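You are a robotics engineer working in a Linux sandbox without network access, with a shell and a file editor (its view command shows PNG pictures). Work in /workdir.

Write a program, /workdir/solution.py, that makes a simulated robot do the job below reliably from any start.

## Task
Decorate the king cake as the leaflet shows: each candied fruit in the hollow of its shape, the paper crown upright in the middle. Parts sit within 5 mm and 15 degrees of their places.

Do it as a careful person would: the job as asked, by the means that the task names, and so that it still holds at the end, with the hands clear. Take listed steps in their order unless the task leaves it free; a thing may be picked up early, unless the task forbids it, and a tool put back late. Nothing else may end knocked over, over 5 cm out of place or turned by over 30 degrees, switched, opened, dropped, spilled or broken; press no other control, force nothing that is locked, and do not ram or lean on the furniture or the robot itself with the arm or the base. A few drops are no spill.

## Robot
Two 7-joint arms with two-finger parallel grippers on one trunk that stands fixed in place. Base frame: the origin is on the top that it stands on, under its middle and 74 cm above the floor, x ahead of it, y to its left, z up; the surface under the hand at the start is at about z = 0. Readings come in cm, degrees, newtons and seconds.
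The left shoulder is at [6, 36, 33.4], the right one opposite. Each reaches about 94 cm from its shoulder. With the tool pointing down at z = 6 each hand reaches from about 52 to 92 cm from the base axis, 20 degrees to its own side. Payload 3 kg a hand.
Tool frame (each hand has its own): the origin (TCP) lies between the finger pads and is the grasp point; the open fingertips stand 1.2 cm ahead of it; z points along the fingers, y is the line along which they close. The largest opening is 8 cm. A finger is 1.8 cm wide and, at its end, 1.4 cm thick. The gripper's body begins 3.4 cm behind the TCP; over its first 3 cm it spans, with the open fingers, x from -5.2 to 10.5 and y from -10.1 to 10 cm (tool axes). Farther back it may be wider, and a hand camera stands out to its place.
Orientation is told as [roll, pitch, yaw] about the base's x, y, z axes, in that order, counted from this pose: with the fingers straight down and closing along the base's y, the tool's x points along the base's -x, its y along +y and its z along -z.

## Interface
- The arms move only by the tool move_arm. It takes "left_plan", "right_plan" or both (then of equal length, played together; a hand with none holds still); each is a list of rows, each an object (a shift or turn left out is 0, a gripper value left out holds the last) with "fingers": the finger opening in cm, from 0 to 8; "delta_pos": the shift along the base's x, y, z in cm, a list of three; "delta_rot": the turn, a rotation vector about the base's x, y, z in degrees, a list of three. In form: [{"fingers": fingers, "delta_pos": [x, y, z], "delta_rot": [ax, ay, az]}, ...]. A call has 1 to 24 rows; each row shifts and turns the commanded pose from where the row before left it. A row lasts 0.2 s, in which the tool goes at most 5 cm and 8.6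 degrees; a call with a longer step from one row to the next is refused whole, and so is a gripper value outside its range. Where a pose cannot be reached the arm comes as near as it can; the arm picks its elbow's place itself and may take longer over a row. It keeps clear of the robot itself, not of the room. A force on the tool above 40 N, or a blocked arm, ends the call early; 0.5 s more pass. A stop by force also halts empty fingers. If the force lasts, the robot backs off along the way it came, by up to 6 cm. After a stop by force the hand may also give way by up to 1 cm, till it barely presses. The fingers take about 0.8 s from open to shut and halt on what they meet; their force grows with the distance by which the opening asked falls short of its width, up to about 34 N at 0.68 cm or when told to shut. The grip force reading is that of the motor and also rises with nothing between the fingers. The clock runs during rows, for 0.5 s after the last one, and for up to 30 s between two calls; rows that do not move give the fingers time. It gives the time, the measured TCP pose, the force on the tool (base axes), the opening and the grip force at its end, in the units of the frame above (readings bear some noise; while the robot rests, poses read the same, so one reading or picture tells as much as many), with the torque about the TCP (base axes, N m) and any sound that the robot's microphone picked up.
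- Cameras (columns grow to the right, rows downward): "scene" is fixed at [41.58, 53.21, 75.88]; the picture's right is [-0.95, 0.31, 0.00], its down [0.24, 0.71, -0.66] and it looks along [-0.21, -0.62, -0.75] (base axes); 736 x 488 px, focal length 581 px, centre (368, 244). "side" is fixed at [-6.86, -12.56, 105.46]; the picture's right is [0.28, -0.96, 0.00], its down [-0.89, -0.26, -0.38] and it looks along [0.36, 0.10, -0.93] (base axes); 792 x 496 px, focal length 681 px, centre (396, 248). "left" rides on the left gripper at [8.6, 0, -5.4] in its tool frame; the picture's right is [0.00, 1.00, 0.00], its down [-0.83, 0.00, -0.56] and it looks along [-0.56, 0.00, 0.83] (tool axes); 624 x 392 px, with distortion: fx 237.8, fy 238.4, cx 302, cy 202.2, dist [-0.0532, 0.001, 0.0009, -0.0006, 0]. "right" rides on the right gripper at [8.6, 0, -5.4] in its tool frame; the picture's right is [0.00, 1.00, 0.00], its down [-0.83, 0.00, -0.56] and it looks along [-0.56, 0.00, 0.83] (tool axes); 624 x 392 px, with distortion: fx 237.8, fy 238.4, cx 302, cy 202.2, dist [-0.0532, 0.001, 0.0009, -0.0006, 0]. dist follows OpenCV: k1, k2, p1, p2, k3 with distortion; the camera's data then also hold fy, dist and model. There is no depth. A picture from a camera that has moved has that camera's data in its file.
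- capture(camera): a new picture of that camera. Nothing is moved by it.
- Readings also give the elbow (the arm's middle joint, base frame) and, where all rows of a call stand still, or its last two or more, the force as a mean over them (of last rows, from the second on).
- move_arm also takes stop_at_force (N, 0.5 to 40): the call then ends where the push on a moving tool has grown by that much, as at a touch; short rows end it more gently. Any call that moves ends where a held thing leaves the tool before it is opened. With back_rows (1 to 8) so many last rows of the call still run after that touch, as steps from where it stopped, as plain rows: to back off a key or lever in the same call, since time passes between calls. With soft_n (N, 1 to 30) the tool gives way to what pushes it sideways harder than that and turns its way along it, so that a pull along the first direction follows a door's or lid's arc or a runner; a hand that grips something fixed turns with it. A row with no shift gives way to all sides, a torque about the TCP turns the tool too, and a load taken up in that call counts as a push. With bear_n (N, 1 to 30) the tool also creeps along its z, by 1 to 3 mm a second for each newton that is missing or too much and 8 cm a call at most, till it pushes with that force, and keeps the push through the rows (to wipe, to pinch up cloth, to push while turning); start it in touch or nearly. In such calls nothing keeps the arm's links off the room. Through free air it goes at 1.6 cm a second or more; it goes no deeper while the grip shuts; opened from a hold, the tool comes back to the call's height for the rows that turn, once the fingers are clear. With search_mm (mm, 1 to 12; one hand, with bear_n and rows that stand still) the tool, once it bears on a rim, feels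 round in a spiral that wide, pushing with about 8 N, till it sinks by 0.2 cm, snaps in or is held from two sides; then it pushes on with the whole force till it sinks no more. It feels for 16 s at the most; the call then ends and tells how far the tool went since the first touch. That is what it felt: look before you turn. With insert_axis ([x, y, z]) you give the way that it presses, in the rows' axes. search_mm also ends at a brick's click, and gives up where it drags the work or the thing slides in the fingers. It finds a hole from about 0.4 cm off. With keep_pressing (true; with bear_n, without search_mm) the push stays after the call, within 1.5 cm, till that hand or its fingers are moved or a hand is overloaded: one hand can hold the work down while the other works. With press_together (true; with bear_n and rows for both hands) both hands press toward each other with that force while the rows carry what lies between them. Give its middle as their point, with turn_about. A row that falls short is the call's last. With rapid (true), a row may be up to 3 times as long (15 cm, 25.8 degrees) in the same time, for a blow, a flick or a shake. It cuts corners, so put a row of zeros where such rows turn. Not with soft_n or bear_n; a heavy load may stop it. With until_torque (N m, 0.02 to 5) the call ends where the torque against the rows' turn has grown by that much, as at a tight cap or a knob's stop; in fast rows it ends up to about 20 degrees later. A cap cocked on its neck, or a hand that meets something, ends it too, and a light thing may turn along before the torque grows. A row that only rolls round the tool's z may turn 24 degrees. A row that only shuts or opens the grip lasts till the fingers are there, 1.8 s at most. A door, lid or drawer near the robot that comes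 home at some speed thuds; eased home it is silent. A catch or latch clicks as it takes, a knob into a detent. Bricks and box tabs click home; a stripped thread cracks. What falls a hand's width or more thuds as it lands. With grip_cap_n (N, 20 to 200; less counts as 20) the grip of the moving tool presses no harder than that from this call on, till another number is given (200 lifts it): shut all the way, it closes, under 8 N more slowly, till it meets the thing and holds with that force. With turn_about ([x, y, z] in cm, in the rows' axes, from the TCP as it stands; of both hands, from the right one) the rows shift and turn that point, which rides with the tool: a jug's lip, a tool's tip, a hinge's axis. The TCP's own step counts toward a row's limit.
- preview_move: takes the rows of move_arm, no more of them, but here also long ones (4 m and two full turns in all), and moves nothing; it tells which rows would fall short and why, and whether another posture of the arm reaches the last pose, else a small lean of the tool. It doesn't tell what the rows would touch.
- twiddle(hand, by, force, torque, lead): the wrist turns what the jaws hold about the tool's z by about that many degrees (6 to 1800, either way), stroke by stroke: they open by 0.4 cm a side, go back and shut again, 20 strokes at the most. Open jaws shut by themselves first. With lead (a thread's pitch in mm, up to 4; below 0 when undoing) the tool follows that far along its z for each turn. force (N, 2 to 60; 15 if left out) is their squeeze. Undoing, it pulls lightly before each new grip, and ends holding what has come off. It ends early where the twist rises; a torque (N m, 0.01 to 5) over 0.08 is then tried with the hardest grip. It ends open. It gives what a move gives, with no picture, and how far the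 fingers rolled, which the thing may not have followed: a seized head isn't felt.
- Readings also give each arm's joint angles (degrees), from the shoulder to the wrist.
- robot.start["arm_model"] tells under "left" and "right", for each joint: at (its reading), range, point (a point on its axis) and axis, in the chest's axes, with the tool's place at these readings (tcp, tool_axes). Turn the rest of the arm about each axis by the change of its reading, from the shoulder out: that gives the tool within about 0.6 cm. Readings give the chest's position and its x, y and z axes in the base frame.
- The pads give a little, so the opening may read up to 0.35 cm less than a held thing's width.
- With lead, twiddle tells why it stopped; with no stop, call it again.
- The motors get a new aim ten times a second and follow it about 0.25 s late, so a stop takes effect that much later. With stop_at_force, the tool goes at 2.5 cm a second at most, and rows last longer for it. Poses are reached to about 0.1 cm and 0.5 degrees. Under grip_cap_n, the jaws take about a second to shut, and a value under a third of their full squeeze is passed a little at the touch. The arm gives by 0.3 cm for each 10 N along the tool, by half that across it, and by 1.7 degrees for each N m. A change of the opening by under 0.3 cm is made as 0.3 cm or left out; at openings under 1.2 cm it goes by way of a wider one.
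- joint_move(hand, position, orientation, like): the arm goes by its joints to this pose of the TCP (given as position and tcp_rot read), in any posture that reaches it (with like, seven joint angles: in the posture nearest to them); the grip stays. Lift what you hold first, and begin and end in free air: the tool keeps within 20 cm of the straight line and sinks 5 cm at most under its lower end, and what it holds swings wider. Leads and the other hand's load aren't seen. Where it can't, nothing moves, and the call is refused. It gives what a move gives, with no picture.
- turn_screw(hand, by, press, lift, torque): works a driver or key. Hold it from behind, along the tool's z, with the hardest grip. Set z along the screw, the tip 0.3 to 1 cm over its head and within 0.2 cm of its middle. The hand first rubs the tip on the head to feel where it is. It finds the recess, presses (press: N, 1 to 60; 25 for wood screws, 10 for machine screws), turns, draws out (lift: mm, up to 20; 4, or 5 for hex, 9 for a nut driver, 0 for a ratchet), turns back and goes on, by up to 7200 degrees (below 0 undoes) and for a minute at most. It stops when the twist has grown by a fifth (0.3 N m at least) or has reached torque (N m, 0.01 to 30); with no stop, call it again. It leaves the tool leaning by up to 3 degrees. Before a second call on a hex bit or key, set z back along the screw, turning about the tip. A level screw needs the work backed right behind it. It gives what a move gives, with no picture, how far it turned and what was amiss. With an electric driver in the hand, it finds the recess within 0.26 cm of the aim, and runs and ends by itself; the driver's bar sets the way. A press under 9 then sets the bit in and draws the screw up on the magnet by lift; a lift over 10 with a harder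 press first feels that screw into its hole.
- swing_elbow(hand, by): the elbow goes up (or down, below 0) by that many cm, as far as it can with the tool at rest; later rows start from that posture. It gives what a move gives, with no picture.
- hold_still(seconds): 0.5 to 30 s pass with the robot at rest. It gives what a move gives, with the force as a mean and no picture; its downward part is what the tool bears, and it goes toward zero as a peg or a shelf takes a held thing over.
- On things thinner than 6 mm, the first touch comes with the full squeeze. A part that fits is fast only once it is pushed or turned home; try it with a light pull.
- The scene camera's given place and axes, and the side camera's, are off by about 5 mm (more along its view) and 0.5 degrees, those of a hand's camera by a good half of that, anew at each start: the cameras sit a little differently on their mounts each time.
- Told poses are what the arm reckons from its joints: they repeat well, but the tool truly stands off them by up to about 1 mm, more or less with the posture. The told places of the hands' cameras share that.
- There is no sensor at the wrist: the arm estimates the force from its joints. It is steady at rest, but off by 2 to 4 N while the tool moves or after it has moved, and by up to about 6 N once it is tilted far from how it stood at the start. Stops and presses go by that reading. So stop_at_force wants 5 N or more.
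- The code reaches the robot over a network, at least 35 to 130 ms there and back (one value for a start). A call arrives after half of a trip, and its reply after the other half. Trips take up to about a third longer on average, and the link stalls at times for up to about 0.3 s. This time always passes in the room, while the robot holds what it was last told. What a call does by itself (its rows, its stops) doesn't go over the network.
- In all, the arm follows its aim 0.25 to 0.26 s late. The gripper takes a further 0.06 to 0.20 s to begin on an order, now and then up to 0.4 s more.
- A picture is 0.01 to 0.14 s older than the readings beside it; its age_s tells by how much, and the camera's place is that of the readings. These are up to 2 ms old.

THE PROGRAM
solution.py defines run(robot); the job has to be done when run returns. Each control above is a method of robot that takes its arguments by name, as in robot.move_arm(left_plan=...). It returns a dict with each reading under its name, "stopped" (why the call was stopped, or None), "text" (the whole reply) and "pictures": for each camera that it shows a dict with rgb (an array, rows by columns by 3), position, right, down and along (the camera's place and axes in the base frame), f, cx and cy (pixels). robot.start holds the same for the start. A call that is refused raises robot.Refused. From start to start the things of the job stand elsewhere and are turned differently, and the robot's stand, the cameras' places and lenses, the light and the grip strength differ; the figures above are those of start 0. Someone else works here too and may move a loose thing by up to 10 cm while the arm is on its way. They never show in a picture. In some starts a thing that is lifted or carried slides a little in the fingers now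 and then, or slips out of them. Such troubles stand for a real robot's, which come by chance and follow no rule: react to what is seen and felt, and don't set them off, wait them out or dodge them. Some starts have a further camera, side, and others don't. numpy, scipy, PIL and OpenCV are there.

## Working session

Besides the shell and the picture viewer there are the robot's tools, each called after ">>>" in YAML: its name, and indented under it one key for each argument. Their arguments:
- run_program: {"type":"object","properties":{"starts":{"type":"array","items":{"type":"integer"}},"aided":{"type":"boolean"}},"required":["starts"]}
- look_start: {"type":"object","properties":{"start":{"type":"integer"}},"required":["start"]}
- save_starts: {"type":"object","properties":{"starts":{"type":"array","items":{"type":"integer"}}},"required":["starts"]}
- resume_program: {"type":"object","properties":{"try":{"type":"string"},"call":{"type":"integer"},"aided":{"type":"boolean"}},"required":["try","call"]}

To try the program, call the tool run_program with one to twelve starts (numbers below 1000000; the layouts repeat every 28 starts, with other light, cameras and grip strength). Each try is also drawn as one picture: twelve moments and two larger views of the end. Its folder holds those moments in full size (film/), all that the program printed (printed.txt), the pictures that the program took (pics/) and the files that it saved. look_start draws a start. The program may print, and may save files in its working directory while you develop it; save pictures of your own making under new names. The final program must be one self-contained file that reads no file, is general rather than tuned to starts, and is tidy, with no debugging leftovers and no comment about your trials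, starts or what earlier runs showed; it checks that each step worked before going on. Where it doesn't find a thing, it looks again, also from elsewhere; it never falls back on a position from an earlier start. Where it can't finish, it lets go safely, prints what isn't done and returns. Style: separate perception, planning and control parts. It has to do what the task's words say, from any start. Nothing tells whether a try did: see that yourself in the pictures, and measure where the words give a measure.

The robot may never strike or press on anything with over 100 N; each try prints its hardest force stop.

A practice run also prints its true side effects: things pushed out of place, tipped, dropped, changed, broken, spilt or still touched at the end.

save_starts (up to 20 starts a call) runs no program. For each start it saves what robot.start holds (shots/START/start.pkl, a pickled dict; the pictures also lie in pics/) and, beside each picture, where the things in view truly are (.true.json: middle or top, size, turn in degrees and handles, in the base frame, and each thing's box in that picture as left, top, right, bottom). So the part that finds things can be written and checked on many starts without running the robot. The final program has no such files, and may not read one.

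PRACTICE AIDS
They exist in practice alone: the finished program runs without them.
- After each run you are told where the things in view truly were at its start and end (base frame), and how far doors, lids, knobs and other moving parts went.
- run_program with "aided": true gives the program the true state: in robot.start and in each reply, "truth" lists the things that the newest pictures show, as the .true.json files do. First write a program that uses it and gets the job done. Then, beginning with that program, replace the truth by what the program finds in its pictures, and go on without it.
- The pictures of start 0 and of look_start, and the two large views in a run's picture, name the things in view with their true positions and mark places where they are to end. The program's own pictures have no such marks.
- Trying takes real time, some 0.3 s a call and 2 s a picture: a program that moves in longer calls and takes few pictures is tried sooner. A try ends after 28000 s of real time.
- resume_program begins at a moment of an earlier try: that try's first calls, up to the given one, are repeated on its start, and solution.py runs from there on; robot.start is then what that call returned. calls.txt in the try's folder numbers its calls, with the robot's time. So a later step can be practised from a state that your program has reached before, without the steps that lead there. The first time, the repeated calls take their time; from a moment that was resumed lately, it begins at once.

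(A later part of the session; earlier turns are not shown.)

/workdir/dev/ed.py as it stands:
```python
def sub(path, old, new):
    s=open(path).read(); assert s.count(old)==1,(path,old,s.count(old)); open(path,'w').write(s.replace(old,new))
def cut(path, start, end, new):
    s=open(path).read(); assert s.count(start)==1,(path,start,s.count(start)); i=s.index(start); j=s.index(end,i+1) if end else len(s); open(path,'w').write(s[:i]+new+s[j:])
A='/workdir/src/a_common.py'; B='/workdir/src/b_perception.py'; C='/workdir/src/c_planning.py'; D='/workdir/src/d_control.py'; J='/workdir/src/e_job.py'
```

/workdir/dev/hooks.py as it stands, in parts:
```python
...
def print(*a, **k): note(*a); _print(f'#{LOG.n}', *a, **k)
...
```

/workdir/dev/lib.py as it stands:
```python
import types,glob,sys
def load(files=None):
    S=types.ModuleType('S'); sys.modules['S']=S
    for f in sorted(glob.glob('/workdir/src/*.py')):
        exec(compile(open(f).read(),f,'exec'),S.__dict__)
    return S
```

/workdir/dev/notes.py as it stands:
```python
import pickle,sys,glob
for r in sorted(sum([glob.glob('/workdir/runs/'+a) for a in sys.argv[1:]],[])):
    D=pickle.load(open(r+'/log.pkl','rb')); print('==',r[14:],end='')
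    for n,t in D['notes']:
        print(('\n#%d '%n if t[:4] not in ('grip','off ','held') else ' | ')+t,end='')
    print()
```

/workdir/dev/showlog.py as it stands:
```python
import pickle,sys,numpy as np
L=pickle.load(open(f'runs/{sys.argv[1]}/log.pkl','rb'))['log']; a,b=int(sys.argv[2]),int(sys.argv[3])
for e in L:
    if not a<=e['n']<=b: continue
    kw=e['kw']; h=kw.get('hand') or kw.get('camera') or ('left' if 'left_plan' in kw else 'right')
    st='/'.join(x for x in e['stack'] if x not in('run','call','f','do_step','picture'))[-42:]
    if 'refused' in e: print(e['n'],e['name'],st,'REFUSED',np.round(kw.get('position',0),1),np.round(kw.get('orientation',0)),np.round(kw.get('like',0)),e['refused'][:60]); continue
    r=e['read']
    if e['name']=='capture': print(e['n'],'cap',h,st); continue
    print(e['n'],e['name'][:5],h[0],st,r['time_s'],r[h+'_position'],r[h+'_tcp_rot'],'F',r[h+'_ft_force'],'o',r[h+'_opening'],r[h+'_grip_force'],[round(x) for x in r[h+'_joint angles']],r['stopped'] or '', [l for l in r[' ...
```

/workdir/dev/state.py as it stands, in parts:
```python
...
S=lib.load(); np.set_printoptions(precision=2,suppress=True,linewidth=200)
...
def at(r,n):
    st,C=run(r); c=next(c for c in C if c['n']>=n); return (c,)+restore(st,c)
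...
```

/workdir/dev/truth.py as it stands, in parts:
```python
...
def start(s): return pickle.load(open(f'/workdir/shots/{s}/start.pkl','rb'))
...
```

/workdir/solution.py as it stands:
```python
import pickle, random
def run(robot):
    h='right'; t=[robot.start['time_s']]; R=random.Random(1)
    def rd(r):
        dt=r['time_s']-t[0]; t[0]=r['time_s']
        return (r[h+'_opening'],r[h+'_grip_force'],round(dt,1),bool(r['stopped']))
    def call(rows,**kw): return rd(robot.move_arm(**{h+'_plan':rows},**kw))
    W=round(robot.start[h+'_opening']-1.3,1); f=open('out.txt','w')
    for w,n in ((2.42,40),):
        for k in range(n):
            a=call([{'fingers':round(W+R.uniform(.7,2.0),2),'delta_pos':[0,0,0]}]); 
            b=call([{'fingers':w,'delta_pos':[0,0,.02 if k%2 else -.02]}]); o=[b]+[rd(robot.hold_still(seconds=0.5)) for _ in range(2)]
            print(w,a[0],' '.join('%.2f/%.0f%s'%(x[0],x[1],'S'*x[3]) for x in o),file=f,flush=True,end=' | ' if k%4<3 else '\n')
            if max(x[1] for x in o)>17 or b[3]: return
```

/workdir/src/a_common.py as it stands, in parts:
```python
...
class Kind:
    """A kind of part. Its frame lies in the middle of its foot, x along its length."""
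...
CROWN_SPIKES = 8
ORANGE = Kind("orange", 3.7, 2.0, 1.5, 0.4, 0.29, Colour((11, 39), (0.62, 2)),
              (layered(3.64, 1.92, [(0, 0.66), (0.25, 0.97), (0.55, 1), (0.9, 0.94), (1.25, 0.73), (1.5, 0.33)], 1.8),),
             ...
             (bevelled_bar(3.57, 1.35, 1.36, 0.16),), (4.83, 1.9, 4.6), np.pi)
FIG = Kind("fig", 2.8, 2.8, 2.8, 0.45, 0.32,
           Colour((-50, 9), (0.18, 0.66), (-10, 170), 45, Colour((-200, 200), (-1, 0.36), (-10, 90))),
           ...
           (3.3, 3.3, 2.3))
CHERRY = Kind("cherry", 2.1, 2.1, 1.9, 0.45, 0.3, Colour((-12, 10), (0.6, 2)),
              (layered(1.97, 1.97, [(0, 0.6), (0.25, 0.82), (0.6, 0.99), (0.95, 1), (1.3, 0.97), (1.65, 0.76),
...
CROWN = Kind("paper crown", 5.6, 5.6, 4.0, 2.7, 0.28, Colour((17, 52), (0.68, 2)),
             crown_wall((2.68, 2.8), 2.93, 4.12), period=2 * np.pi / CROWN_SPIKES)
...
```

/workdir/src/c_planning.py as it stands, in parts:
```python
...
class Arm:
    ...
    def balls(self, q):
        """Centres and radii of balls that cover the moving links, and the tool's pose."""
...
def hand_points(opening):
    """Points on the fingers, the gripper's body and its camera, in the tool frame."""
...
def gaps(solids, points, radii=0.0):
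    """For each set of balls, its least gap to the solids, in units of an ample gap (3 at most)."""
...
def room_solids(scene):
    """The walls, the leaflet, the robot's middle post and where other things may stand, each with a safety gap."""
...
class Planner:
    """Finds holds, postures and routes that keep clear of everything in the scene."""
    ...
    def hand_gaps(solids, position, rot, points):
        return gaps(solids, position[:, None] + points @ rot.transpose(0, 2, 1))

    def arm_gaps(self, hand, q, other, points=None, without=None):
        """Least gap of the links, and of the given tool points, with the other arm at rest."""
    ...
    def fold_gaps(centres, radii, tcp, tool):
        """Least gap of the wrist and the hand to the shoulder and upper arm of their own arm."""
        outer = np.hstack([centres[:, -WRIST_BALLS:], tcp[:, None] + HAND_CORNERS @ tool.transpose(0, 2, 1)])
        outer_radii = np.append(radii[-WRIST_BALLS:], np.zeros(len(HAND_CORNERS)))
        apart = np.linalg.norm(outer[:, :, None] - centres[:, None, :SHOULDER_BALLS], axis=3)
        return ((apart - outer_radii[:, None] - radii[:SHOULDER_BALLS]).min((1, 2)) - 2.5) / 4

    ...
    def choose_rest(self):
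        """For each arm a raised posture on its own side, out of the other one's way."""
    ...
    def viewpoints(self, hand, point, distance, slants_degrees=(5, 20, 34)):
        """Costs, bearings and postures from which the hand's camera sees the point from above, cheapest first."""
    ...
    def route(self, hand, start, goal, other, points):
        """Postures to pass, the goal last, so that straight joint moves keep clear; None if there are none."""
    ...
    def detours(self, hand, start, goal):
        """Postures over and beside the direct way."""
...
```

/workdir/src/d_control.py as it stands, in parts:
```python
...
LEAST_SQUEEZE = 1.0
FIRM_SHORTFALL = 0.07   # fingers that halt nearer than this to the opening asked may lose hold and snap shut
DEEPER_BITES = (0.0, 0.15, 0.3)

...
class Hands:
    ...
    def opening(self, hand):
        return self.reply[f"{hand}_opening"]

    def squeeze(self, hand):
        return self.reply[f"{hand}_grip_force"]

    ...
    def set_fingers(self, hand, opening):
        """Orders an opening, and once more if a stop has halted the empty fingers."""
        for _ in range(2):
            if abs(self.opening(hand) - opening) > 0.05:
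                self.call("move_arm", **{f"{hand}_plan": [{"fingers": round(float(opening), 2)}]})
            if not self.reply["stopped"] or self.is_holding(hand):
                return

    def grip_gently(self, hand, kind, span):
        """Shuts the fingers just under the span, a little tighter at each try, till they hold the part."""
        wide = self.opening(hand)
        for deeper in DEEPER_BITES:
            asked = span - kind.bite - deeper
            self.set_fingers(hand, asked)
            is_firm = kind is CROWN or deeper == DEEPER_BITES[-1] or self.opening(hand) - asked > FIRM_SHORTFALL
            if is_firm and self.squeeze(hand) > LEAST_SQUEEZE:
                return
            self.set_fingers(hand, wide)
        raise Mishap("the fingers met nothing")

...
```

>>> resume_program:
  try: "021_start59"
  call: 173

```text
start 59: the program ran to its end; ended at 402 s after 120 calls; force stops 0; side effects: rei fig1 broken; picture: runs/025_start59/film.png
truly, at the start (base frame, cm): candied orange middle [19.8, 30.1, 1.2], turned 38.0 degrees; candied cherry middle [28.1, -26.6, 1.4], turned -11.0 degrees; candied pumpkin strip middle [27.5, 26.0, 1.1], turned 29.0 degrees; candied fig middle [39.2, -19.5, 1.8], turned -20.0 degrees; candied orange middle [33.8, -26.3, 1.2], turned 25.0 degrees; candied cherry middle [30.3, 34.1, 1.4], turned 40.0 degrees; candied pumpkin strip middle [27.5, -19.9, 1.1], turned 27.0 degrees; candied fig middle [21.6, 23.9, 1.8], turned 5.0 degrees; candied orange middle [32.7, 27.8, 1.2], turned 5.0 degrees; candied cherry middle [25.2, 31.9, 1.4], turned 19.0 degrees; candied pumpkin strip middle [39.7, -26.0, 1.1], turned -19.0 degrees; candied fig middle [33.5, -19.6, 1.8], turned 21.0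 degrees; paper crown middle [9.2, -14.8, 2.0], turned -113.0 degrees; leaflet middle [61.4, -7.6, 13.3], turned -88.0 degrees; fruit dish middle [33.5, -22.9, 0.6], turned -86.0 degrees; king cake middle [33.7, 2.0, 2.8], turned -90.0 degrees
truly, at the end (base frame, cm): candied orange middle [25.5, 1.9, 5.6], turned -15.0 degrees; candied cherry middle [28.1, -26.6, 1.4], turned -11.0 degrees; candied pumpkin strip middle [29.6, 9.1, 5.6], turned -60.0 degrees; candied fig middle [39.2, -19.5, 1.8], turned -19.0 degrees; candied orange middle [37.9, 9.1, 5.6], turned 59.0 degrees; candied cherry middle [30.3, 34.1, 1.4], turned 40.0 degrees; candied pumpkin strip middle [29.6, -5.2, 5.6], turned 60.0 degrees; candied fig middle [43.7, 21.9, 1.4], turned 28.0 degrees; candied orange middle [37.8, -5.1, 5.6], turned -59.0 degrees; candied cherry middle [25.2, 31.9, 1.4], turned 19.0 degrees; candied pumpkin strip middle [42.0, 2.0, 5.6], turned 0.0 degrees; candied fig middle [33.5, -19.6, 1.8], turned 21.0 degrees; paper crown middle [9.2, -14.8, 2.0], turned -113.0 degrees; fruit dish middle [33.5, -22.9, 0.6], turned -86.0 degrees; king cake middle [33.7, 2.0, 2.8], turned -90.0 degrees; leaflet middle [61.4, -7.6, 13.3], turned -88.0 degrees
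```

```bash
cd /workdir && cat runs/025_start59/out.txt
```

```text
2.42 3.71 2.57/9 2.57/9 2.57/9 | 2.42 4.56 2.53/10 2.53/10 2.53/10 | 2.42 4.52 2.57/9 2.57/9 2.57/8 | 2.42 3.86 2.57/8 2.55/8 2.55/8
2.42 4.15 2.52/10 2.52/10 2.52/10 | 2.42 4.11 2.52/10 2.52/10 2.52/10 | 2.42 4.32 2.53/10 2.52/10 2.52/10 | 2.42 4.52 2.53/8 2.53/8 2.53/8
2.42 3.64 2.53/8 2.53/8 2.53/8 | 2.42 3.54 2.53/8 2.53/9 2.53/8 | 2.42 4.62 2.53/8 2.53/9 2.53/8 | 2.42 4.03 2.53/8 2.53/8 2.53/8
2.42 4.52 2.52/10 2.53/9 2.53/8 | 2.42 3.54 2.53/8 2.53/8 2.53/8 | 2.42 4.05 2.53/8 2.53/8 2.53/9 | 2.42 4.44 2.52/10 2.52/10 2.52/10
2.42 3.83 2.52/10 2.52/10 2.52/9 | 2.42 4.73 2.53/9 2.53/9 2.53/8 | 2.42 4.62 2.53/8 2.53/8 2.53/9 | 2.42 3.54 2.53/8 2.53/8 2.53/8
2.42 3.54 2.52/10 2.52/10 2.52/9 | 2.42 4.22 2.53/9 2.53/9 2.53/9 | 2.42 4.73 2.48/14 2.53/9 2.53/9 | 2.42 4.03 2.55/7 2.55/7 2.55/6
2.42 3.76 2.52/10 2.53/8 2.53/8 | 2.42 4.03 2.55/7 2.55/7 2.55/7 | 2.42 3.55 2.52/8 2.52/9 2.52/8 | 2.42 3.83 2.52/8 2.52/8 2.52/8
2.42 4.11 2.52/8 2.52/9 2.52/9 | 2.42 4.11 2.48/15 2.19/27 2.40/0 | 
```

```bash
cd /workdir && cat > dev/gexp3.py <<'EOF'
import pickle, random
def run(robot):
    h=min(('left','right'),key=lambda h:robot.start[h+'_position'][2]); t=[robot.start['time_s']]; R=random.Random(1)
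    def rd(r):
        dt=r['time_s']-t[0]; t[0]=r['time_s']
        return (r[h+'_opening'],r[h+'_grip_force'],round(dt,1),bool(r['stopped']))
    def call(rows,**kw): return rd(robot.move_arm(**{h+'_plan':rows},**kw))
    W=round(robot.start[h+'_opening']-1.3,1); f=open('out.txt','w')
    for w,n,hold in TESTS:
        for k in range(n):
            a=call([{'fingers':round(W+R.uniform(.7,1.6),2),'delta_pos':[0,0,0]}]); 
            b=call([{'fingers':w,'delta_pos':[0,0,.02 if k%2 else -.02]}]); o=[b]+[rd(robot.hold_still(seconds=s)) for s in hold]
            print(w,' '.join('%.2f/%.0f%s'%(x[0],x[1],'S'*x[3]) for x in o),file=f,flush=True,end=' | ' if k%5<4 and k<n-1 else '\n')
            if max(x[1] for x in o)>19 or b[3]: return
EOF
(cat dev/gexp3.py; echo 'TESTS=[(2.31,12,(.5,5))]') > solution.py
```

```text
(no output)
```

>>> resume_program:
  try: "021_start59"
  call: 173

```text
start 59: the program ran to its end; ended at 372 s after 48 calls; force stops 0; side effects: rei fig1 is still touched; picture: runs/026_start59/film.png
truly, at the start (base frame, cm): candied orange middle [19.8, 30.1, 1.2], turned 38.0 degrees; candied cherry middle [28.1, -26.6, 1.4], turned -11.0 degrees; candied pumpkin strip middle [27.5, 26.0, 1.1], turned 29.0 degrees; candied fig middle [39.2, -19.5, 1.8], turned -20.0 degrees; candied orange middle [33.8, -26.3, 1.2], turned 25.0 degrees; candied cherry middle [30.3, 34.1, 1.4], turned 40.0 degrees; candied pumpkin strip middle [27.5, -19.9, 1.1], turned 27.0 degrees; candied fig middle [21.6, 23.9, 1.8], turned 5.0 degrees; candied orange middle [32.7, 27.8, 1.2], turned 5.0 degrees; candied cherry middle [25.2, 31.9, 1.4], turned 19.0 degrees; candied pumpkin strip middle [39.7, -26.0, 1.1], turned -19.0 degrees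; candied fig middle [33.5, -19.6, 1.8], turned 21.0 degrees; paper crown middle [9.2, -14.8, 2.0], turned -113.0 degrees; leaflet middle [61.4, -7.6, 13.3], turned -88.0 degrees; fruit dish middle [33.5, -22.9, 0.6], turned -86.0 degrees; king cake middle [33.7, 2.0, 2.8], turned -90.0 degrees
truly, at the end (base frame, cm): candied orange middle [25.5, 1.9, 5.6], turned -15.0 degrees; candied cherry middle [28.1, -26.6, 1.4], turned -11.0 degrees; candied pumpkin strip middle [29.6, 9.1, 5.6], turned -60.0 degrees; candied fig middle [39.3, -19.5, 1.8], turned -20.0 degrees; candied orange middle [37.9, 9.1, 5.6], turned 59.0 degrees; candied cherry middle [30.3, 34.1, 1.4], turned 40.0 degrees; candied pumpkin strip middle [29.6, -5.2, 5.6], turned 60.0 degrees; candied fig middle [43.7, 21.9, 1.4], turned 28.0 degrees; candied orange middle [37.8, -5.1, 5.6], turned -59.0 degrees; candied cherry middle [25.2, 31.9, 1.4], turned 19.0 degrees; candied pumpkin strip middle [42.0, 2.0, 5.6], turned 0.0 degrees; candied fig middle [33.5, -19.6, 1.8], turned 21.0 degrees; paper crown middle [9.2, -14.8, 2.0], turned -113.0 degrees; fruit dish middle [33.5, -22.9, 0.6], turned -86.0 degrees; king cake middle [33.7, 2.0, 2.8], turned -90.0 degrees; leaflet middle [61.4, -7.6, 13.3], turned -88.0 degrees
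```

```bash
cd /workdir && cat runs/026_start59/out.txt
```

```text
2.31 2.43/8 2.43/8 2.43/8 | 2.31 2.45/8 2.43/8 2.43/9 | 2.31 2.43/8 2.43/9 2.43/9 | 2.31 2.41/10 2.41/9 2.41/9 | 2.31 2.43/8 2.43/8 2.43/9
2.31 2.40/14 2.43/8 2.43/8 | 2.31 2.41/9 2.41/9 2.41/10 | 2.31 2.43/8 2.43/9 2.43/9 | 2.31 2.43/8 2.43/8 2.43/8 | 2.31 2.43/8 2.43/8 2.43/8
2.31 2.41/10 2.41/10 2.41/10 | 2.31 2.43/8 2.43/8 2.43/9
```

```bash
cd /workdir && python3 dev/showlog.py 021_start59 36 42 | cut -c1-150; python3 dev/showlog.py 021_start59 233 238 | cut -c1-150; (cat dev/gexp3.py; echo 'TESTS=[(1.70,15,(.5,)),(1.64,15,(.5,)),(1.58,10,(.5,))]') > solution.py
```

```text
36 move_ r corate/carry_out/pick_up/move/arrive/drive 76.1 [33.74, -26.31, 4.94] [-0.1, -10.1, -153.5] F [0.3, 0.4, -0.3] o 3.33 0.1 [23, 6, -3, 167, 
37 cap right decorate/carry_out/pick_up/sight/look
38 move_ r corate/carry_out/pick_up/move/arrive/drive 78.5 [33.77, -26.32, 2.05] [-0.1, -10.0, -153.5] F [-2.3, -0.1, 0.4] o 3.33 0.1 [19, 14, 0, 165,
39 cap right decorate/carry_out/pick_up/look
40 move_ r /carry_out/pick_up/grip_gently/set_fingers 80.2 [33.77, -26.32, 2.06] [-0.1, -10.0, -153.5] F [-2.4, -0.2, 0.7] o 1.85 8.5 [19, 14, 0, 166,
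41 move_ r corate/carry_out/pick_up/move/arrive/drive 81.8 [33.8, -26.29, 10.58] [-0.1, -10.0, -153.5] F [-1.4, -0.3, -0.5] o 1.85 8.8 [17, -8, 2, 168
42 cap right decorate/carry_out/pick_up/look
233 cap left decorate/carry_out/pick_up/sight/look
234 move_ l corate/carry_out/pick_up/move/arrive/drive 337.5 [28.18, -26.68, 2.14] [-0.2, -9.9, -134.9] F [-0.1, 0.7, 2.1] o 3.38 0.2 [64, 46, 6, 101,
235 cap left decorate/carry_out/pick_up/look
236 move_ l /carry_out/pick_up/grip_gently/set_fingers 339.2 [28.18, -26.68, 2.15] [-0.2, -10.0, -134.9] F [-0.3, 0.8, 2.2] o 1.96 8.7 [64, 46, 6, 101
237 move_ l corate/carry_out/pick_up/move/arrive/drive 340.8 [28.12, -26.6, 10.59] [-0.1, -10.0, -134.9] F [1.0, -0.6, 0.0] o 1.96 8.3 [64, 36, 5, 104
238 cap left decorate/carry_out/pick_up/look
```

>>> resume_program:
  try: "021_start59"
  call: 38

```text
start 59: the program ran to its end; ended at 216 s after 120 calls; force stops 0; side effects: rei orange2 is still touched; picture: runs/027_start59/film.png
truly, at the start (base frame, cm): candied orange middle [19.8, 30.1, 1.2], turned 38.0 degrees; candied cherry middle [28.1, -26.6, 1.4], turned -11.0 degrees; candied pumpkin strip middle [27.5, 26.0, 1.1], turned 29.0 degrees; candied fig middle [39.2, -19.5, 1.8], turned -20.0 degrees; candied orange middle [33.8, -26.3, 1.2], turned 25.0 degrees; candied cherry middle [30.3, 34.1, 1.4], turned 40.0 degrees; candied pumpkin strip middle [27.5, -19.9, 1.1], turned 27.0 degrees; candied fig middle [21.6, 23.9, 1.8], turned 5.0 degrees; candied orange middle [32.7, 27.8, 1.2], turned 5.0 degrees; candied cherry middle [25.2, 31.9, 1.4], turned 19.0 degrees; candied pumpkin strip middle [39.7, -26.0, 1.1], turned -19.0 degrees; candied fig middle [33.5, -19.6, 1.8], turned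 21.0 degrees; paper crown middle [9.2, -14.8, 2.0], turned -113.0 degrees; leaflet middle [61.4, -7.6, 13.3], turned -88.0 degrees; fruit dish middle [33.5, -22.9, 0.6], turned -86.0 degrees; king cake middle [33.7, 2.0, 2.8], turned -90.0 degrees
truly, at the end (base frame, cm): candied orange middle [19.8, 30.1, 1.2], turned 38.0 degrees; candied cherry middle [28.1, -26.6, 1.4], turned -11.0 degrees; candied pumpkin strip middle [27.5, 26.0, 1.1], turned 29.0 degrees; candied fig middle [39.2, -19.5, 1.8], turned -20.0 degrees; candied orange middle [33.9, -26.4, 1.2], turned 23.0 degrees; candied cherry middle [30.3, 34.1, 1.4], turned 40.0 degrees; candied pumpkin strip middle [27.5, -19.9, 1.1], turned 27.0 degrees; candied fig middle [21.6, 23.9, 1.8], turned 5.0 degrees; candied orange middle [32.7, 27.8, 1.2], turned 5.0 degrees; candied cherry middle [25.2, 31.9, 1.4], turned 19.0 degrees; candied pumpkin strip middle [39.7, -26.0, 1.1], turned -19.0 degrees; candied fig middle [33.5, -19.6, 1.8], turned 21.0 degrees; paper crown middle [9.2, -14.8, 2.0], turned -113.0 degrees; fruit dish middle [33.5, -22.9, 0.6], turned -86.0 degrees; king cake middle [33.7, 2.0, 2.8], turned -90.0 degrees; cinnamon shaker middle [34.7, 55.5, 4.1], turned -90.0 degrees
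```

```bash
cd /workdir && cat runs/027_start59/out.txt; (cat dev/gexp3.py; echo 'TESTS=[(1.80,15,(.5,)),(1.74,15,(.5,)),(1.68,10,(.5,))]') > solution.py
```

```text
1.7 1.84/11 1.84/11 | 1.7 1.84/12 1.84/11 | 1.7 1.85/10 1.85/8 | 1.7 1.85/12 1.84/12 | 1.7 1.85/9 1.85/8
1.7 1.84/12 1.84/12 | 1.7 1.85/9 1.85/9 | 1.7 1.85/10 1.85/10 | 1.7 1.85/9 1.85/9 | 1.7 1.85/9 1.85/9
1.7 1.85/10 1.85/10 | 1.7 1.85/11 1.85/11 | 1.7 1.85/10 1.85/10 | 1.7 1.85/10 1.85/10 | 1.7 1.85/11 1.85/10
1.64 1.84/12 1.84/12 | 1.64 1.84/14 1.84/14 | 1.64 1.84/12 1.84/11 | 1.64 1.80/14 1.80/15 | 1.64 1.80/14 1.80/14
1.64 1.84/12 1.84/12 | 1.64 1.84/12 1.84/12 | 1.64 1.80/15 1.80/15 | 1.64 1.84/12 1.84/12 | 1.64 1.84/12 1.84/12
1.64 1.84/12 1.84/12 | 1.64 1.82/15 1.82/15 | 1.64 1.82/15 1.82/14 | 1.64 1.82/15 1.82/15 | 1.64 1.84/12 1.84/12
1.58 1.80/19 1.80/19 | 1.58 1.80/15 1.82/15 | 1.58 1.80/16 1.80/15 | 1.58 1.80/15 1.80/15 | 1.58 1.80/18 1.80/17
1.58 1.80/19 1.80/18 | 1.58 1.80/18 1.80/19 | 1.58 1.80/18 1.80/18 | 1.58 1.80/18 1.80/18 | 1.58 1.80/18 1.80/18
```

>>> resume_program:
  try: "021_start59"
  call: 234

```text
start 59: the program ran to its end; ended at 482 s after 120 calls; force stops 0; side effects: rei fig1 broken; rei cherry1 is still touched; picture: runs/028_start59/film.png
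truly, at the start (base frame, cm): candied orange middle [19.8, 30.1, 1.2], turned 38.0 degrees; candied cherry middle [28.1, -26.6, 1.4], turned -11.0 degrees; candied pumpkin strip middle [27.5, 26.0, 1.1], turned 29.0 degrees; candied fig middle [39.2, -19.5, 1.8], turned -20.0 degrees; candied orange middle [33.8, -26.3, 1.2], turned 25.0 degrees; candied cherry middle [30.3, 34.1, 1.4], turned 40.0 degrees; candied pumpkin strip middle [27.5, -19.9, 1.1], turned 27.0 degrees; candied fig middle [21.6, 23.9, 1.8], turned 5.0 degrees; candied orange middle [32.7, 27.8, 1.2], turned 5.0 degrees; candied cherry middle [25.2, 31.9, 1.4], turned 19.0 degrees; candied pumpkin strip middle [39.7, -26.0, 1.1], turned -19.0 degrees; candied fig middle [33.5, -19.6, 1.8], turned 21.0 degrees; paper crown middle [9.2, -14.8, 2.0], turned -113.0 degrees; leaflet middle [61.4, -7.6, 13.3], turned -88.0 degrees; fruit dish middle [33.5, -22.9, 0.6], turned -86.0 degrees; king cake middle [33.7, 2.0, 2.8], turned -90.0 degrees
truly, at the end (base frame, cm): candied orange middle [25.5, 1.9, 5.6], turned -15.0 degrees; candied cherry middle [28.2, -26.6, 1.4], turned -9.0 degrees; candied pumpkin strip middle [29.6, 9.1, 5.6], turned -60.0 degrees; candied fig middle [26.6, 6.0, 6.2], turned 18.0 degrees; candied orange middle [37.9, 9.1, 5.6], turned 59.0 degrees; candied cherry middle [30.3, 34.1, 1.4], turned 40.0 degrees; candied pumpkin strip middle [29.6, -5.2, 5.6], turned 60.0 degrees; candied fig middle [40.7, 6.1, 6.2], turned 14.0 degrees; candied orange middle [37.8, -5.1, 5.6], turned -59.0 degrees; candied cherry middle [25.2, 31.9, 1.4], turned 19.0 degrees; candied pumpkin strip middle [42.0, 2.0, 5.6], turned 0.0 degrees; candied fig middle [33.8, -6.3, 6.2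], turned 43.0 degrees; paper crown middle [9.2, -14.8, 2.0], turned -113.0 degrees; fruit dish middle [33.5, -23.0, 0.6], turned -86.0 degrees; king cake middle [33.7, 2.0, 2.8], turned -90.0 degrees; leaflet middle [61.4, -7.6, 13.3], turned -88.0 degrees
```

```bash
cd /workdir && cat runs/028_start59/out.txt
```

```text
1.8 1.96/9 1.96/8 | 1.8 1.94/10 1.94/10 | 1.8 1.94/9 1.94/9 | 1.8 1.94/10 1.94/10 | 1.8 1.94/9 1.94/8
1.8 1.94/8 1.96/9 | 1.8 1.96/8 1.96/8 | 1.8 1.94/9 1.94/8 | 1.8 1.94/8 1.94/8 | 1.8 1.94/9 1.94/8
1.8 1.94/9 1.94/9 | 1.8 1.94/8 1.94/8 | 1.8 1.94/9 1.94/9 | 1.8 1.94/8 1.94/8 | 1.8 1.94/8 1.94/8
1.74 1.89/11 1.89/11 | 1.74 1.87/13 1.89/11 | 1.74 1.89/11 1.89/12 | 1.74 1.89/13 1.89/11 | 1.74 1.90/10 1.90/10
1.74 1.90/9 1.90/9 | 1.74 1.90/10 1.90/9 | 1.74 1.90/9 1.90/8 | 1.74 1.90/9 1.90/9 | 1.74 1.90/9 1.90/9
1.74 1.89/11 1.87/10 | 1.74 1.90/9 1.90/8 | 1.74 1.89/10 1.89/9 | 1.74 1.89/10 1.89/10 | 1.74 1.87/11 1.87/10
1.68 1.85/12 1.85/12 | 1.68 1.84/12 1.84/12 | 1.68 1.84/12 1.84/12 | 1.68 1.84/12 1.84/11 | 1.68 1.84/12 1.84/11
1.68 1.85/11 1.85/11 | 1.68 1.84/12 1.85/11 | 1.68 1.84/12 1.84/12 | 1.68 1.84/11 1.84/12 | 1.68 1.84/9 1.84/10
```

```bash
cd /workdir/dev && cat > e8.py <<'EOF'
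from ed import *
sub(A,'ORANGE = Kind("orange", 3.7, 2.0, 1.5, 0.4, 0.29,','ORANGE = Kind("orange", 3.7, 2.0, 1.5, 0.4, 0.34,')
sub(A,'FIG = Kind("fig", 2.8, 2.8, 2.8, 0.45, 0.32,','FIG = Kind("fig", 2.8, 2.8, 2.8, 0.45, 0.43,')
sub(A,'CHERRY = Kind("cherry", 2.1, 2.1, 1.9, 0.45, 0.3,','CHERRY = Kind("cherry", 2.1, 2.1, 1.9, 0.45, 0.36,')
sub(D,'FIRM_SHORTFALL = 0.07   # fingers that halt nearer than this to the opening asked may lose hold and snap shut\n','')
sub(D,'''            asked = span - kind.bite - deeper
            self.set_fingers(hand, asked)
            is_firm = kind is CROWN or deeper == DEEPER_BITES[-1] or self.opening(hand) - asked > FIRM_SHORTFALL
            if is_firm and self.squeeze(hand) > LEAST_SQUEEZE:
''','''            self.set_fingers(hand, span - kind.bite - deeper)
            if self.squeeze(hand) > LEAST_SQUEEZE:
''')
EOF
python3 e8.py; cd ..; python3 dev/notes.py '01[0-4]*' 2>/dev/null | grep 'E c' | head; python3 dev/notes.py '021_start75' '021_start67'; python3 dev/showlog.py 021_start75 1 32 | cut -c1-220; cat dev/feas.py
```

```text
== 021_start67
#37 cake [ 33.8  -38.02] 0.2 dishes 2 leaflet 1 edges [ 39.2  -59.98  55.02] parts 13 ['left', 'right']
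#37 orange r+30 c8 [ 21.89 -68.12] | grip 1.87 8.6N | off [0.02 0.05 0.  ] 2
#55 orange r-10 c3 [ 43.49 -10.18] | grip 1.84 12.1N
#76 examined orange True 0.03 0.01 | off [ 0.03 -0.01  0.  ] 1
#76 orange l+0 c1 [30.43 -9.72]
#86 Trying again: the orange is not where it was.
#86 orange l+0 c4 [ 32.36 -12.1 ] | grip 1.87 8.5N | off [-0.03  0.    0.  ] 5
#104 pumpki r+30 c7 [ 27.31 -70.46] | grip 1.4 13.2N | off [0.07 0.03 0.  ] 0
#124 pumpki r+30 c10 [ 19.28 -59.45] | grip 1.4 12.7N | off [-0.04  0.    0.  ] 0
#142 pumpki r+0 c1 [ 38.6 -12.8] | grip 1.4 12.9N | off [-0.03  0.03  0.  ] 2
#160 fig r+30 c6 [ 29.92 -64.48] | grip 2.59 9.4N | held [-0.11 -0.   -0.15] | held None | off [-0.08 -0.04  0.  ] 0
#178 fig r-20 c3 [ 24.76 -61.97] | grip 2.63 6.3N | off [ 0.05 -0.16  0.  ] 0
#196 fig l+0 c1 [ 33.02 -15.57] | grip 2.63 5.7N | held [-0.09  0.   -0.15] | held [0.12 0.   0.2 ] | off [ 0.  -0.1  0. ] 0
#215 cherry l+10 c2 [35.43 -7.28] | grip 1.91 8.7N | off [0.   0.14 0.  ] 0
#232 cherry r+30 c5 [ 16.62 -65.64] | grip 1.91 10.8N | off [-0.03  0.    0.  ] 0
#251 cherry r+0 c1 [40.07 -4.32] | grip 1.94 9.8N | off [-0.01  0.04  0.  ] 0
#274 examined paper crown True 4.95 0.0
#274 no transfer
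#278 no transfer
#278 No hand can bring the paper crown to its place now.
#283 examined paper crown False 4.95 0.0
#286 paper  r+20 c9 [ 54.9  -73.19] | grip 5.36 3.3N | off [-0.07  0.04  0.  ] 0
#308 The cake is decorated.
#308 pics 117 cpu 99 sim 513.2
== 021_start75
#26 cake [28.75  6.96] 0.2 dishes 2 leaflet 1 edges [ 39.25 -59.96  53.04] parts 13 ['right']
#26 orange r+20 c5 [ 27.18 -20.35] | grip 1.88 7.2N | off [-0.08  0.08  0.  ] 4
#44 orange r+10 c4 [39.79 31.89] | grip 1.86 8.1N | off [-0.03  0.    0.  ] 2
#64 no transfer
#64 Trying again: the right hand has no place to look from.
#65 no transfer
#65 No hand can bring the orange to its place now.
#65 pumpki r+10 c3 [ 32.96 -20.89] | grip 1.41 9.8N | off [0.   0.04 0.  ] 0
#83 pumpki r-20 c3 [ 21.72 -13.11] | grip 1.43 8.0N | held [ 0.3  -0.    0.36] | off [-0.02  0.    0.  ] 0
#101 pumpki r-20 c5 [34.28 32.33] | grip 1.41 8.7N | off [0.   0.02 0.  ] 0
#122 fig r+10 c2 [ 27.79 -13.69] | grip 2.58 9.3N | off [ 0.23 -0.24  0.  ] 0
#140 fig r+42 c10 [28.04 32.75] | grip 2.64 6.5N | off [0.03 0.03 0.  ] 0
#160 fig r+0 c1 [ 33.37 -14.39] | grip 2.6 6.8N | off [ 0.08 -0.08  0.  ] 0
#179 cherry r+30 c5 [ 21.33 -19.92] | grip 1.98 6.7N | off [0.   0.05 0.  ] 0
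#196 cherry r-20 c5 [39.97 38.68] | grip 1.96 7.3N | off [0.   0.05 0.  ] 0
#216 cherry r+30 c7 [34.4 38.7] | grip 1.94 7.9N | off [-0.06  0.    0.  ] 0
#239 no transfer
#239 Trying again: the right hand has no place to look from.
#239 no transfer
#239 No hand can bring the orange to its place now.
#239 paper >spot r+42 c10 [  8.   -21.43] | grip 5.38 4.1N | off [0.05 0.08 0.  ] 0
#257 paper  r+20 c9 [ 28.8  -17.96] | grip 5.36 3.6N | off [-0.07  0.    0.  ] 0
#277 no transfer
#277 Trying again: the right hand has no place to look from.
#277 no transfer
#277 No hand can bring the orange to its place now.
#279 Not done: 1 x orange.
#279 pics 107 cpu 129 sim 424.0
1 move_ l decorate/survey/rise/move/arrive/drive 1.4 [58.31, 34.91, 35.98] [0.0, -0.1, 0.1] F [1.3, 1.0, -0.6] o 8.0 0.0 [2, -5, 0, 121, 0, 64, 1]  
2 cap left decorate/survey/look
3 move_ r decorate/survey/rise/move/arrive/drive 3.0 [46.91, -12.44, 36.0] [0.0, 0.0, 0.0] F [-1.4, 0.6, -1.0] o 8.0 0.1 [24, -14, 5, 130, 1, 64, 29]  
4 cap right decorate/survey/look
5 joint l survey/park/travel/swing/joint_move/arrive 6.0 [37.13, 53.98, 36.04] [0.0, 0.3, 120.2] F [2.6, 0.5, -0.1] o 8.0 0.0 [-30, -35, 0, 148, 0, 67, 90]  
6 cap scene decorate/survey/look
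7 cap right decorate/survey/look
8 cap left decorate/survey/look
9 cap side decorate/survey/look
10 joint r t/look_from/travel/swing/joint_move/arrive 12.2 [39.96, -15.23, 31.49] [0.1, 23.3, 90.1] F [1.0, 3.3, 1.7] o 8.0 0.0 [37, -16, 3, 138, -18, 74, -44]  
11 cap right te/survey/find_cake/look_at/look_from/look
12 joint r t/look_from/travel/swing/joint_move/arrive 14.7 [30.32, 8.35, 37.11] [0.1, 23.7, 60.3] F [0.6, -0.8, 0.6] o 8.0 0.0 [54, 7, 8, 102, 0, 95, 1]  
13 cap right te/survey/find_cake/look_at/look_from/look
14 joint l k_from/park/travel/swing/joint_move/arrive 48.0 [39.66, 64.25, 36.06] [0.0, -0.1, -50.0] F [-0.1, -0.8, 0.2] o 8.0 0.1 [-37, -20, -3, 136, -1, 64, -89]  
15 joint r e/look_from/travel/swing/joint_move/arrive 49.3 [31.73, 8.39, 25.17] [0.1, 23.5, 29.9] F [-2.0, 0.8, 1.5] o 8.0 0.1 [51, 11, 6, 114, 10, 76, 23]  
16 cap right decorate/survey/calibrate/look_from/look
17 joint r e/look_from/travel/swing/joint_move/arrive 53.4 [25.52, 4.89, 21.17] [-0.1, 23.7, -150.0] F [-0.3, 1.9, 0.6] o 8.0 0.0 [52, -10, 11, 155, -38, 18, -112]  
18 cap right decorate/survey/calibrate/look_from/look
19 joint r e/look_from/travel/swing/joint_move/arrive 58.6 [30.77, 3.52, 17.2] [0.2, 23.7, -59.9] F [-1.0, 0.4, 1.4] o 8.0 0.0 [47, 0, 9, 147, 46, 30, 75]  
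20 cap right decorate/survey/calibrate/look_from/look
21 joint r t/look_from/travel/swing/joint_move/arrive 61.2 [33.43, 21.17, 46.25] [-1.1, 24.1, -48.3] F [-0.6, 1.1, 1.4] o 8.0 0.1 [48, 9, 11, 91, 22, 75, 102]  
22 joint r t/look_from/travel/swing/joint_move/arrive 63.1 [31.45, 34.5, 21.52] [-0.2, 23.5, -30.1] F [-0.3, -0.1, 2.4] o 8.0 0.0 [41, 48, 35, 76, -2, 60, 97]  
23 cap right decorate/survey/look_at/look_from/look
24 joint r t/look_from/travel/swing/joint_move/arrive 65.0 [42.98, 14.42, 30.28] [-7.1, 11.1, 4.2] F [-0.5, 1.1, 0.4] o 8.0 0.1 [38, 24, 18, 90, -3, 80, 51]  
25 joint r t/look_from/travel/swing/joint_move/arrive 67.6 [31.42, -20.46, 21.52] [0.1, 23.6, 30.1] F [1.1, 1.9, 1.7] o 8.0 0.0 [32, -19, 0, 155, 0, 67, 1]  
26 cap right decorate/survey/look_at/look_from/look
27 move_ r decorate/carry_out/pick_up/set_fingers 72.2 [31.43, -20.43, 21.51] [0.0, 23.6, 30.1] F [1.2, 1.5, 1.5] o 3.33 0.1 [32, -19, 0, 155, 0, 68, 1]  
28 joint r out/pick_up/travel/swing/joint_move/arrive 73.7 [27.23, -20.33, 10.6] [-0.1, 20.1, 15.7] F [0.0, 0.3, 1.5] o 3.33 0.0 [39, -9, -6, 168, 8, 40, 11]  
29 cap right decorate/carry_out/pick_up/sight/look
30 move_ r corate/carry_out/pick_up/move/arrive/drive 75.5 [27.24, -20.41, 5.04] [-0.1, 20.1, 17.3] F [-0.1, 0.9, 2.8] o 3.33 0.0 [40, 5, -4, 166, 14, 29, 5]  
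31 cap right decorate/carry_out/pick_up/sight/look
32 move_ r corate/carry_out/pick_up/move/arrive/drive 78.2 [27.24, -20.4, 2.14] [-0.1, 20.1, 17.3] F [-1.5, 1.4, 2.2] o 3.33 0.1 [39, 12, -2, 164, 18, 23, 2]  
import sys,time,itertools; sys.path.insert(0,'dev')
import lib,truth,numpy as np
S=lib.load(); np.set_printoptions(precision=1,suppress=True,linewidth=200)
for s in map(int,sys.argv[1:]):
    t0=time.time(); sc=truth.true_scene(S,truth.things(s),truth.CAKE.get(s)); P=S.Planner(truth.start(s),sc)
    P.choose_rest(); P.shun("left",np.radians([67.4,-64.6,-97.5,171.3,-51.4,78.4,63.6])); out=[]; q=dict(P.rest)
    for k in S.LEAFLET_STEPS:
        while sc.empty_seats(k):
            t=None
            if len(out)>40: break
            for t in P.options(sc.loose_parts(k),sc.empty_seats(k),q):
                h=t.pick.hold; o=S.other_hand(h.hand)
                r0=P.route(h.hand,q[h.hand],t.pick.posture,P.rest[o],S.hand_points(t.pick.opening))
                rt=r0 and P.route(h.hand,t.pick.posture,t.place.posture,P.rest[o],S.hand_points(k.width))
                if rt: break
                out.append('x')
            if t is None: out.append('NONE'); break
            if t.seat not in sc.seats: out.append('SPOT-'+t.part.kind.name[:3])
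            if not P.route(o,q[o],P.rest[o],q[h.hand],S.hand_points(3)): out.append('NOPARK')
            q[o]=P.rest[o]
            out.append(f"{h.hand[0]}{h.lean_degrees:+d}{'E' if h.by_ends else ''}:{t.cost:.0f}"+''.join('' if r and len(r)==1 else c+str(len(r) if r else 'X') for c,r in (('a',r0),('/',rt))))
            out[-1]+='(f%.1f)'%(t.place.tcp[2]-t.pick.tcp[2]) if k is S.CROWN else ''; t.part.foot=t.seat.foot; t.part.rot=t.seat.rot; q[h.hand]=t.place.posture
        out.append('|')
    print(s,' '.join(out),'%.0fs'%(time.time()-t0),flush=True)
```

```bash
cd /workdir/dev && cat lib.py data.py && cat > dbg3.py <<'EOF'
from state import *
r='021_start75'
st,C=run(r)
c,sc,E,v=at(r,16)
print(sc.far_edge,sc.right_edge,sc.left_edge,sc.cake,sc.leaflets,sc.dishes)
P=S.Planner(st,sc); P.choose_rest(); print({h:np.degrees(q).round() for h,q in P.rest.items()})
c13,*_=at(r,13)
q={h:np.radians(c13['read'][h+'_joint angles']) for h in S.HANDS}
print({h:np.degrees(x).round() for h,x in q.items()})
for d in (28,24,20):
    vp=P.viewpoints('left',np.append(sc.cake.xy,5.6),d); print(d,len(vp),[(round(a,1),np.degrees(c).round()) for a,b,c in vp[:3]])
t=time.time(); print('park',P.route('right',q['right'],P.rest['right'],q['left'],S.hand_points(8)),time.time()-t)
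print(P.arm_gaps('right',np.array([q['right'],P.rest['right']]),q['left'],S.hand_points(8)))
t=time.time(); print('go',P.route('left',q['left'],vp[0][2],P.rest['right'],S.hand_points(8)),time.time()-t)
EOF
python3 dbg3.py
```

```text
import types,glob,sys
def load(files=None):
    S=types.ModuleType('S'); sys.modules['S']=S
    for f in sorted(glob.glob('/workdir/src/*.py')):
        exec(compile(open(f).read(),f,'exec'),S.__dict__)
    return S
import pickle,glob,cv2,json,numpy as np
def run(name):
    D=pickle.load(open(f'/workdir/runs/{name}/log.pkl','rb')); L=D['log']; st=dict(D['start'])
    fs=sorted(glob.glob(f'/workdir/runs/{name}/pics/*.png'),key=lambda f:int(f.split('/')[-1].split('_')[0]))
    def pic(f):
        d=json.load(open(f[:-4]+'.json')); d={k:(np.array(v) if isinstance(v,list) else v) for k,v in d.items()}; d['rgb']=cv2.imread(f)[:,:,::-1].copy(); return d
    st['pictures']={f.split('_')[-1][:-4]:pic(f) for f in fs if '/000_' in f}
    fs=[f for f in fs if '/000_' not in f]; caps=[e for e in L if e['name']=='capture']
    for e,f in zip(caps,fs):
        assert f.endswith(e['kw']['camera']+'.png'),(f,e['n'])
        e['file']=f; e['camera']=e['kw']['camera']; e['pic']=dict(e['cam'],rgb=cv2.imread(f)[:,:,::-1].copy())
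        e['where']='/'.join(x for x in e['stack'] if x not in('run','call','f','do_step','picture','look'))
    return st,caps[:len(fs)]
68.0 -52.0 61.0 Flat(xy=array([28.9,  6.7]), yaw=np.float64(0.0)) [Flat(xy=array([48. ,  6.4]), yaw=np.float64(-0.026179938779914966))] [Flat(xy=array([34.4, 35. ]), yaw=np.float64(-0.05235987755982989)), Flat(xy=array([ 27.6, -16.8]), yaw=np.float64(3.0630528372500483))]
{'left': array([-40., -20.,   0., 136.,   0.,  64., -90.]), 'right': array([-40., -43.,  34., 147.,  23.,  72.,  69.])}
{'left': array([-30., -35.,  -0., 148.,   0.,  67.,  90.]), 'right': array([ 54.,   7.,   8., 102.,  -0.,  95.,   1.])}
28 36 [(np.float64(0.2), array([ 54.,  -5.,   0., 134.,  -3.,  74.,  -5.])), (np.float64(0.2), array([ 48.,  -6.,  -1., 135.,   7.,  73.,  14.])), (np.float64(0.2), array([ 59.,  -8.,   1., 138., -12.,  71., -24.]))]
24 35 [(np.float64(0.2), array([ 54.,  -0.,   0., 136.,  -3.,  68.,  -5.])), (np.float64(0.2), array([ 48.,  -1.,  -0., 137.,   7.,  67.,  13.])), (np.float64(0.2), array([ 59.,  -3.,   1., 140., -13.,  65., -23.]))]
20 35 [(np.float64(0.2), array([ 54.,   4.,   0., 137.,  -3.,  62.,  -4.])), (np.float64(0.2), array([ 48.,   4.,  -1., 138.,   8.,  61.,  12.])), (np.float64(0.2), array([ 58.,   2.,   1., 140., -14.,  59., -21.]))]
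park None 2.3346595764160156
[1.54 1.13]
go [array([ 0.94,  0.08,  0.  ,  2.38, -0.05,  1.09, -0.08])] 0.022969484329223633
```

```bash
cd /workdir/dev && cat >> dbg3.py <<'EOF'
h='right'; way=np.linspace(q[h],P.rest[h],15); A=P.arms[h]
cen,rad,tcp,tool=A.balls(way); pts=S.hand_points(8)
print(tcp[[0,-1]])
print('all',P.arm_gaps(h,way,q['left'],pts)); print('fold',P.fold_gaps(cen,rad,tcp,tool))
for i,s in enumerate(S.room_solids(sc)): print(i,S.gaps([s],cen,rad).min().round(2),P.hand_gaps([s],tcp,tool,pts).min().round(2))
N=P.detours(h,q[h],P.rest[h]); room=P.arm_gaps(h,N,q['left'],pts); print(len(N),(room>.9).sum())
print(np.degrees(N[room>.9]).round()[::4])
EOF
python3 dbg3.py | tail -n +10
```

```text
[[ 30.26   8.34  37.11]
 [ 41.99 -36.02  36.  ]]
all [1.54 1.33 1.15 0.98 0.85 0.74 0.66 0.61 0.59 0.61 0.65 0.73 0.84 0.97 1.13]
fold [7.41 7.36 7.29 7.23 7.16 7.08 6.95 6.76 6.61 6.06 5.5  4.96 4.45 3.98 3.55]
0 3.0 3.0
1 3.0 3.0
2 3.0 3.0
3 3.0 3.0
4 3.0 3.0
5 0.59 3.0
6 3.0 3.0
7 3.0 3.0
8 3.0 3.0
9 3.0 3.0
115 47
[[ 54.   6.   8.  98.  -0. 100.   1.]
 [ 30. -21.  13. 123.   8.  94.  15.]
 [-46. -28.  40. 131.  19.  72.  74.]
 [ 53.  -8.   8. 108.   1. 104.  -0.]
 [-46. -29.  38. 125.  18.  79.  75.]
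 [ 53.  -6.   8.  94.   1. 116.   0.]
 [ 35.  19.  17.  35.   1. 143.  27.]
 [-48. -18.  36.  87.  11. 107.  80.]
 [ 61.  20.   0. 110.   0.  50.   1.]
 [ 47.   0.   0. 100.   0.  80.  18.]
 [ 33.   0.   0. 125.   0.  55.  35.]
 [ 61.  15.   1. 100.  -2.  42.  -6.]]
```

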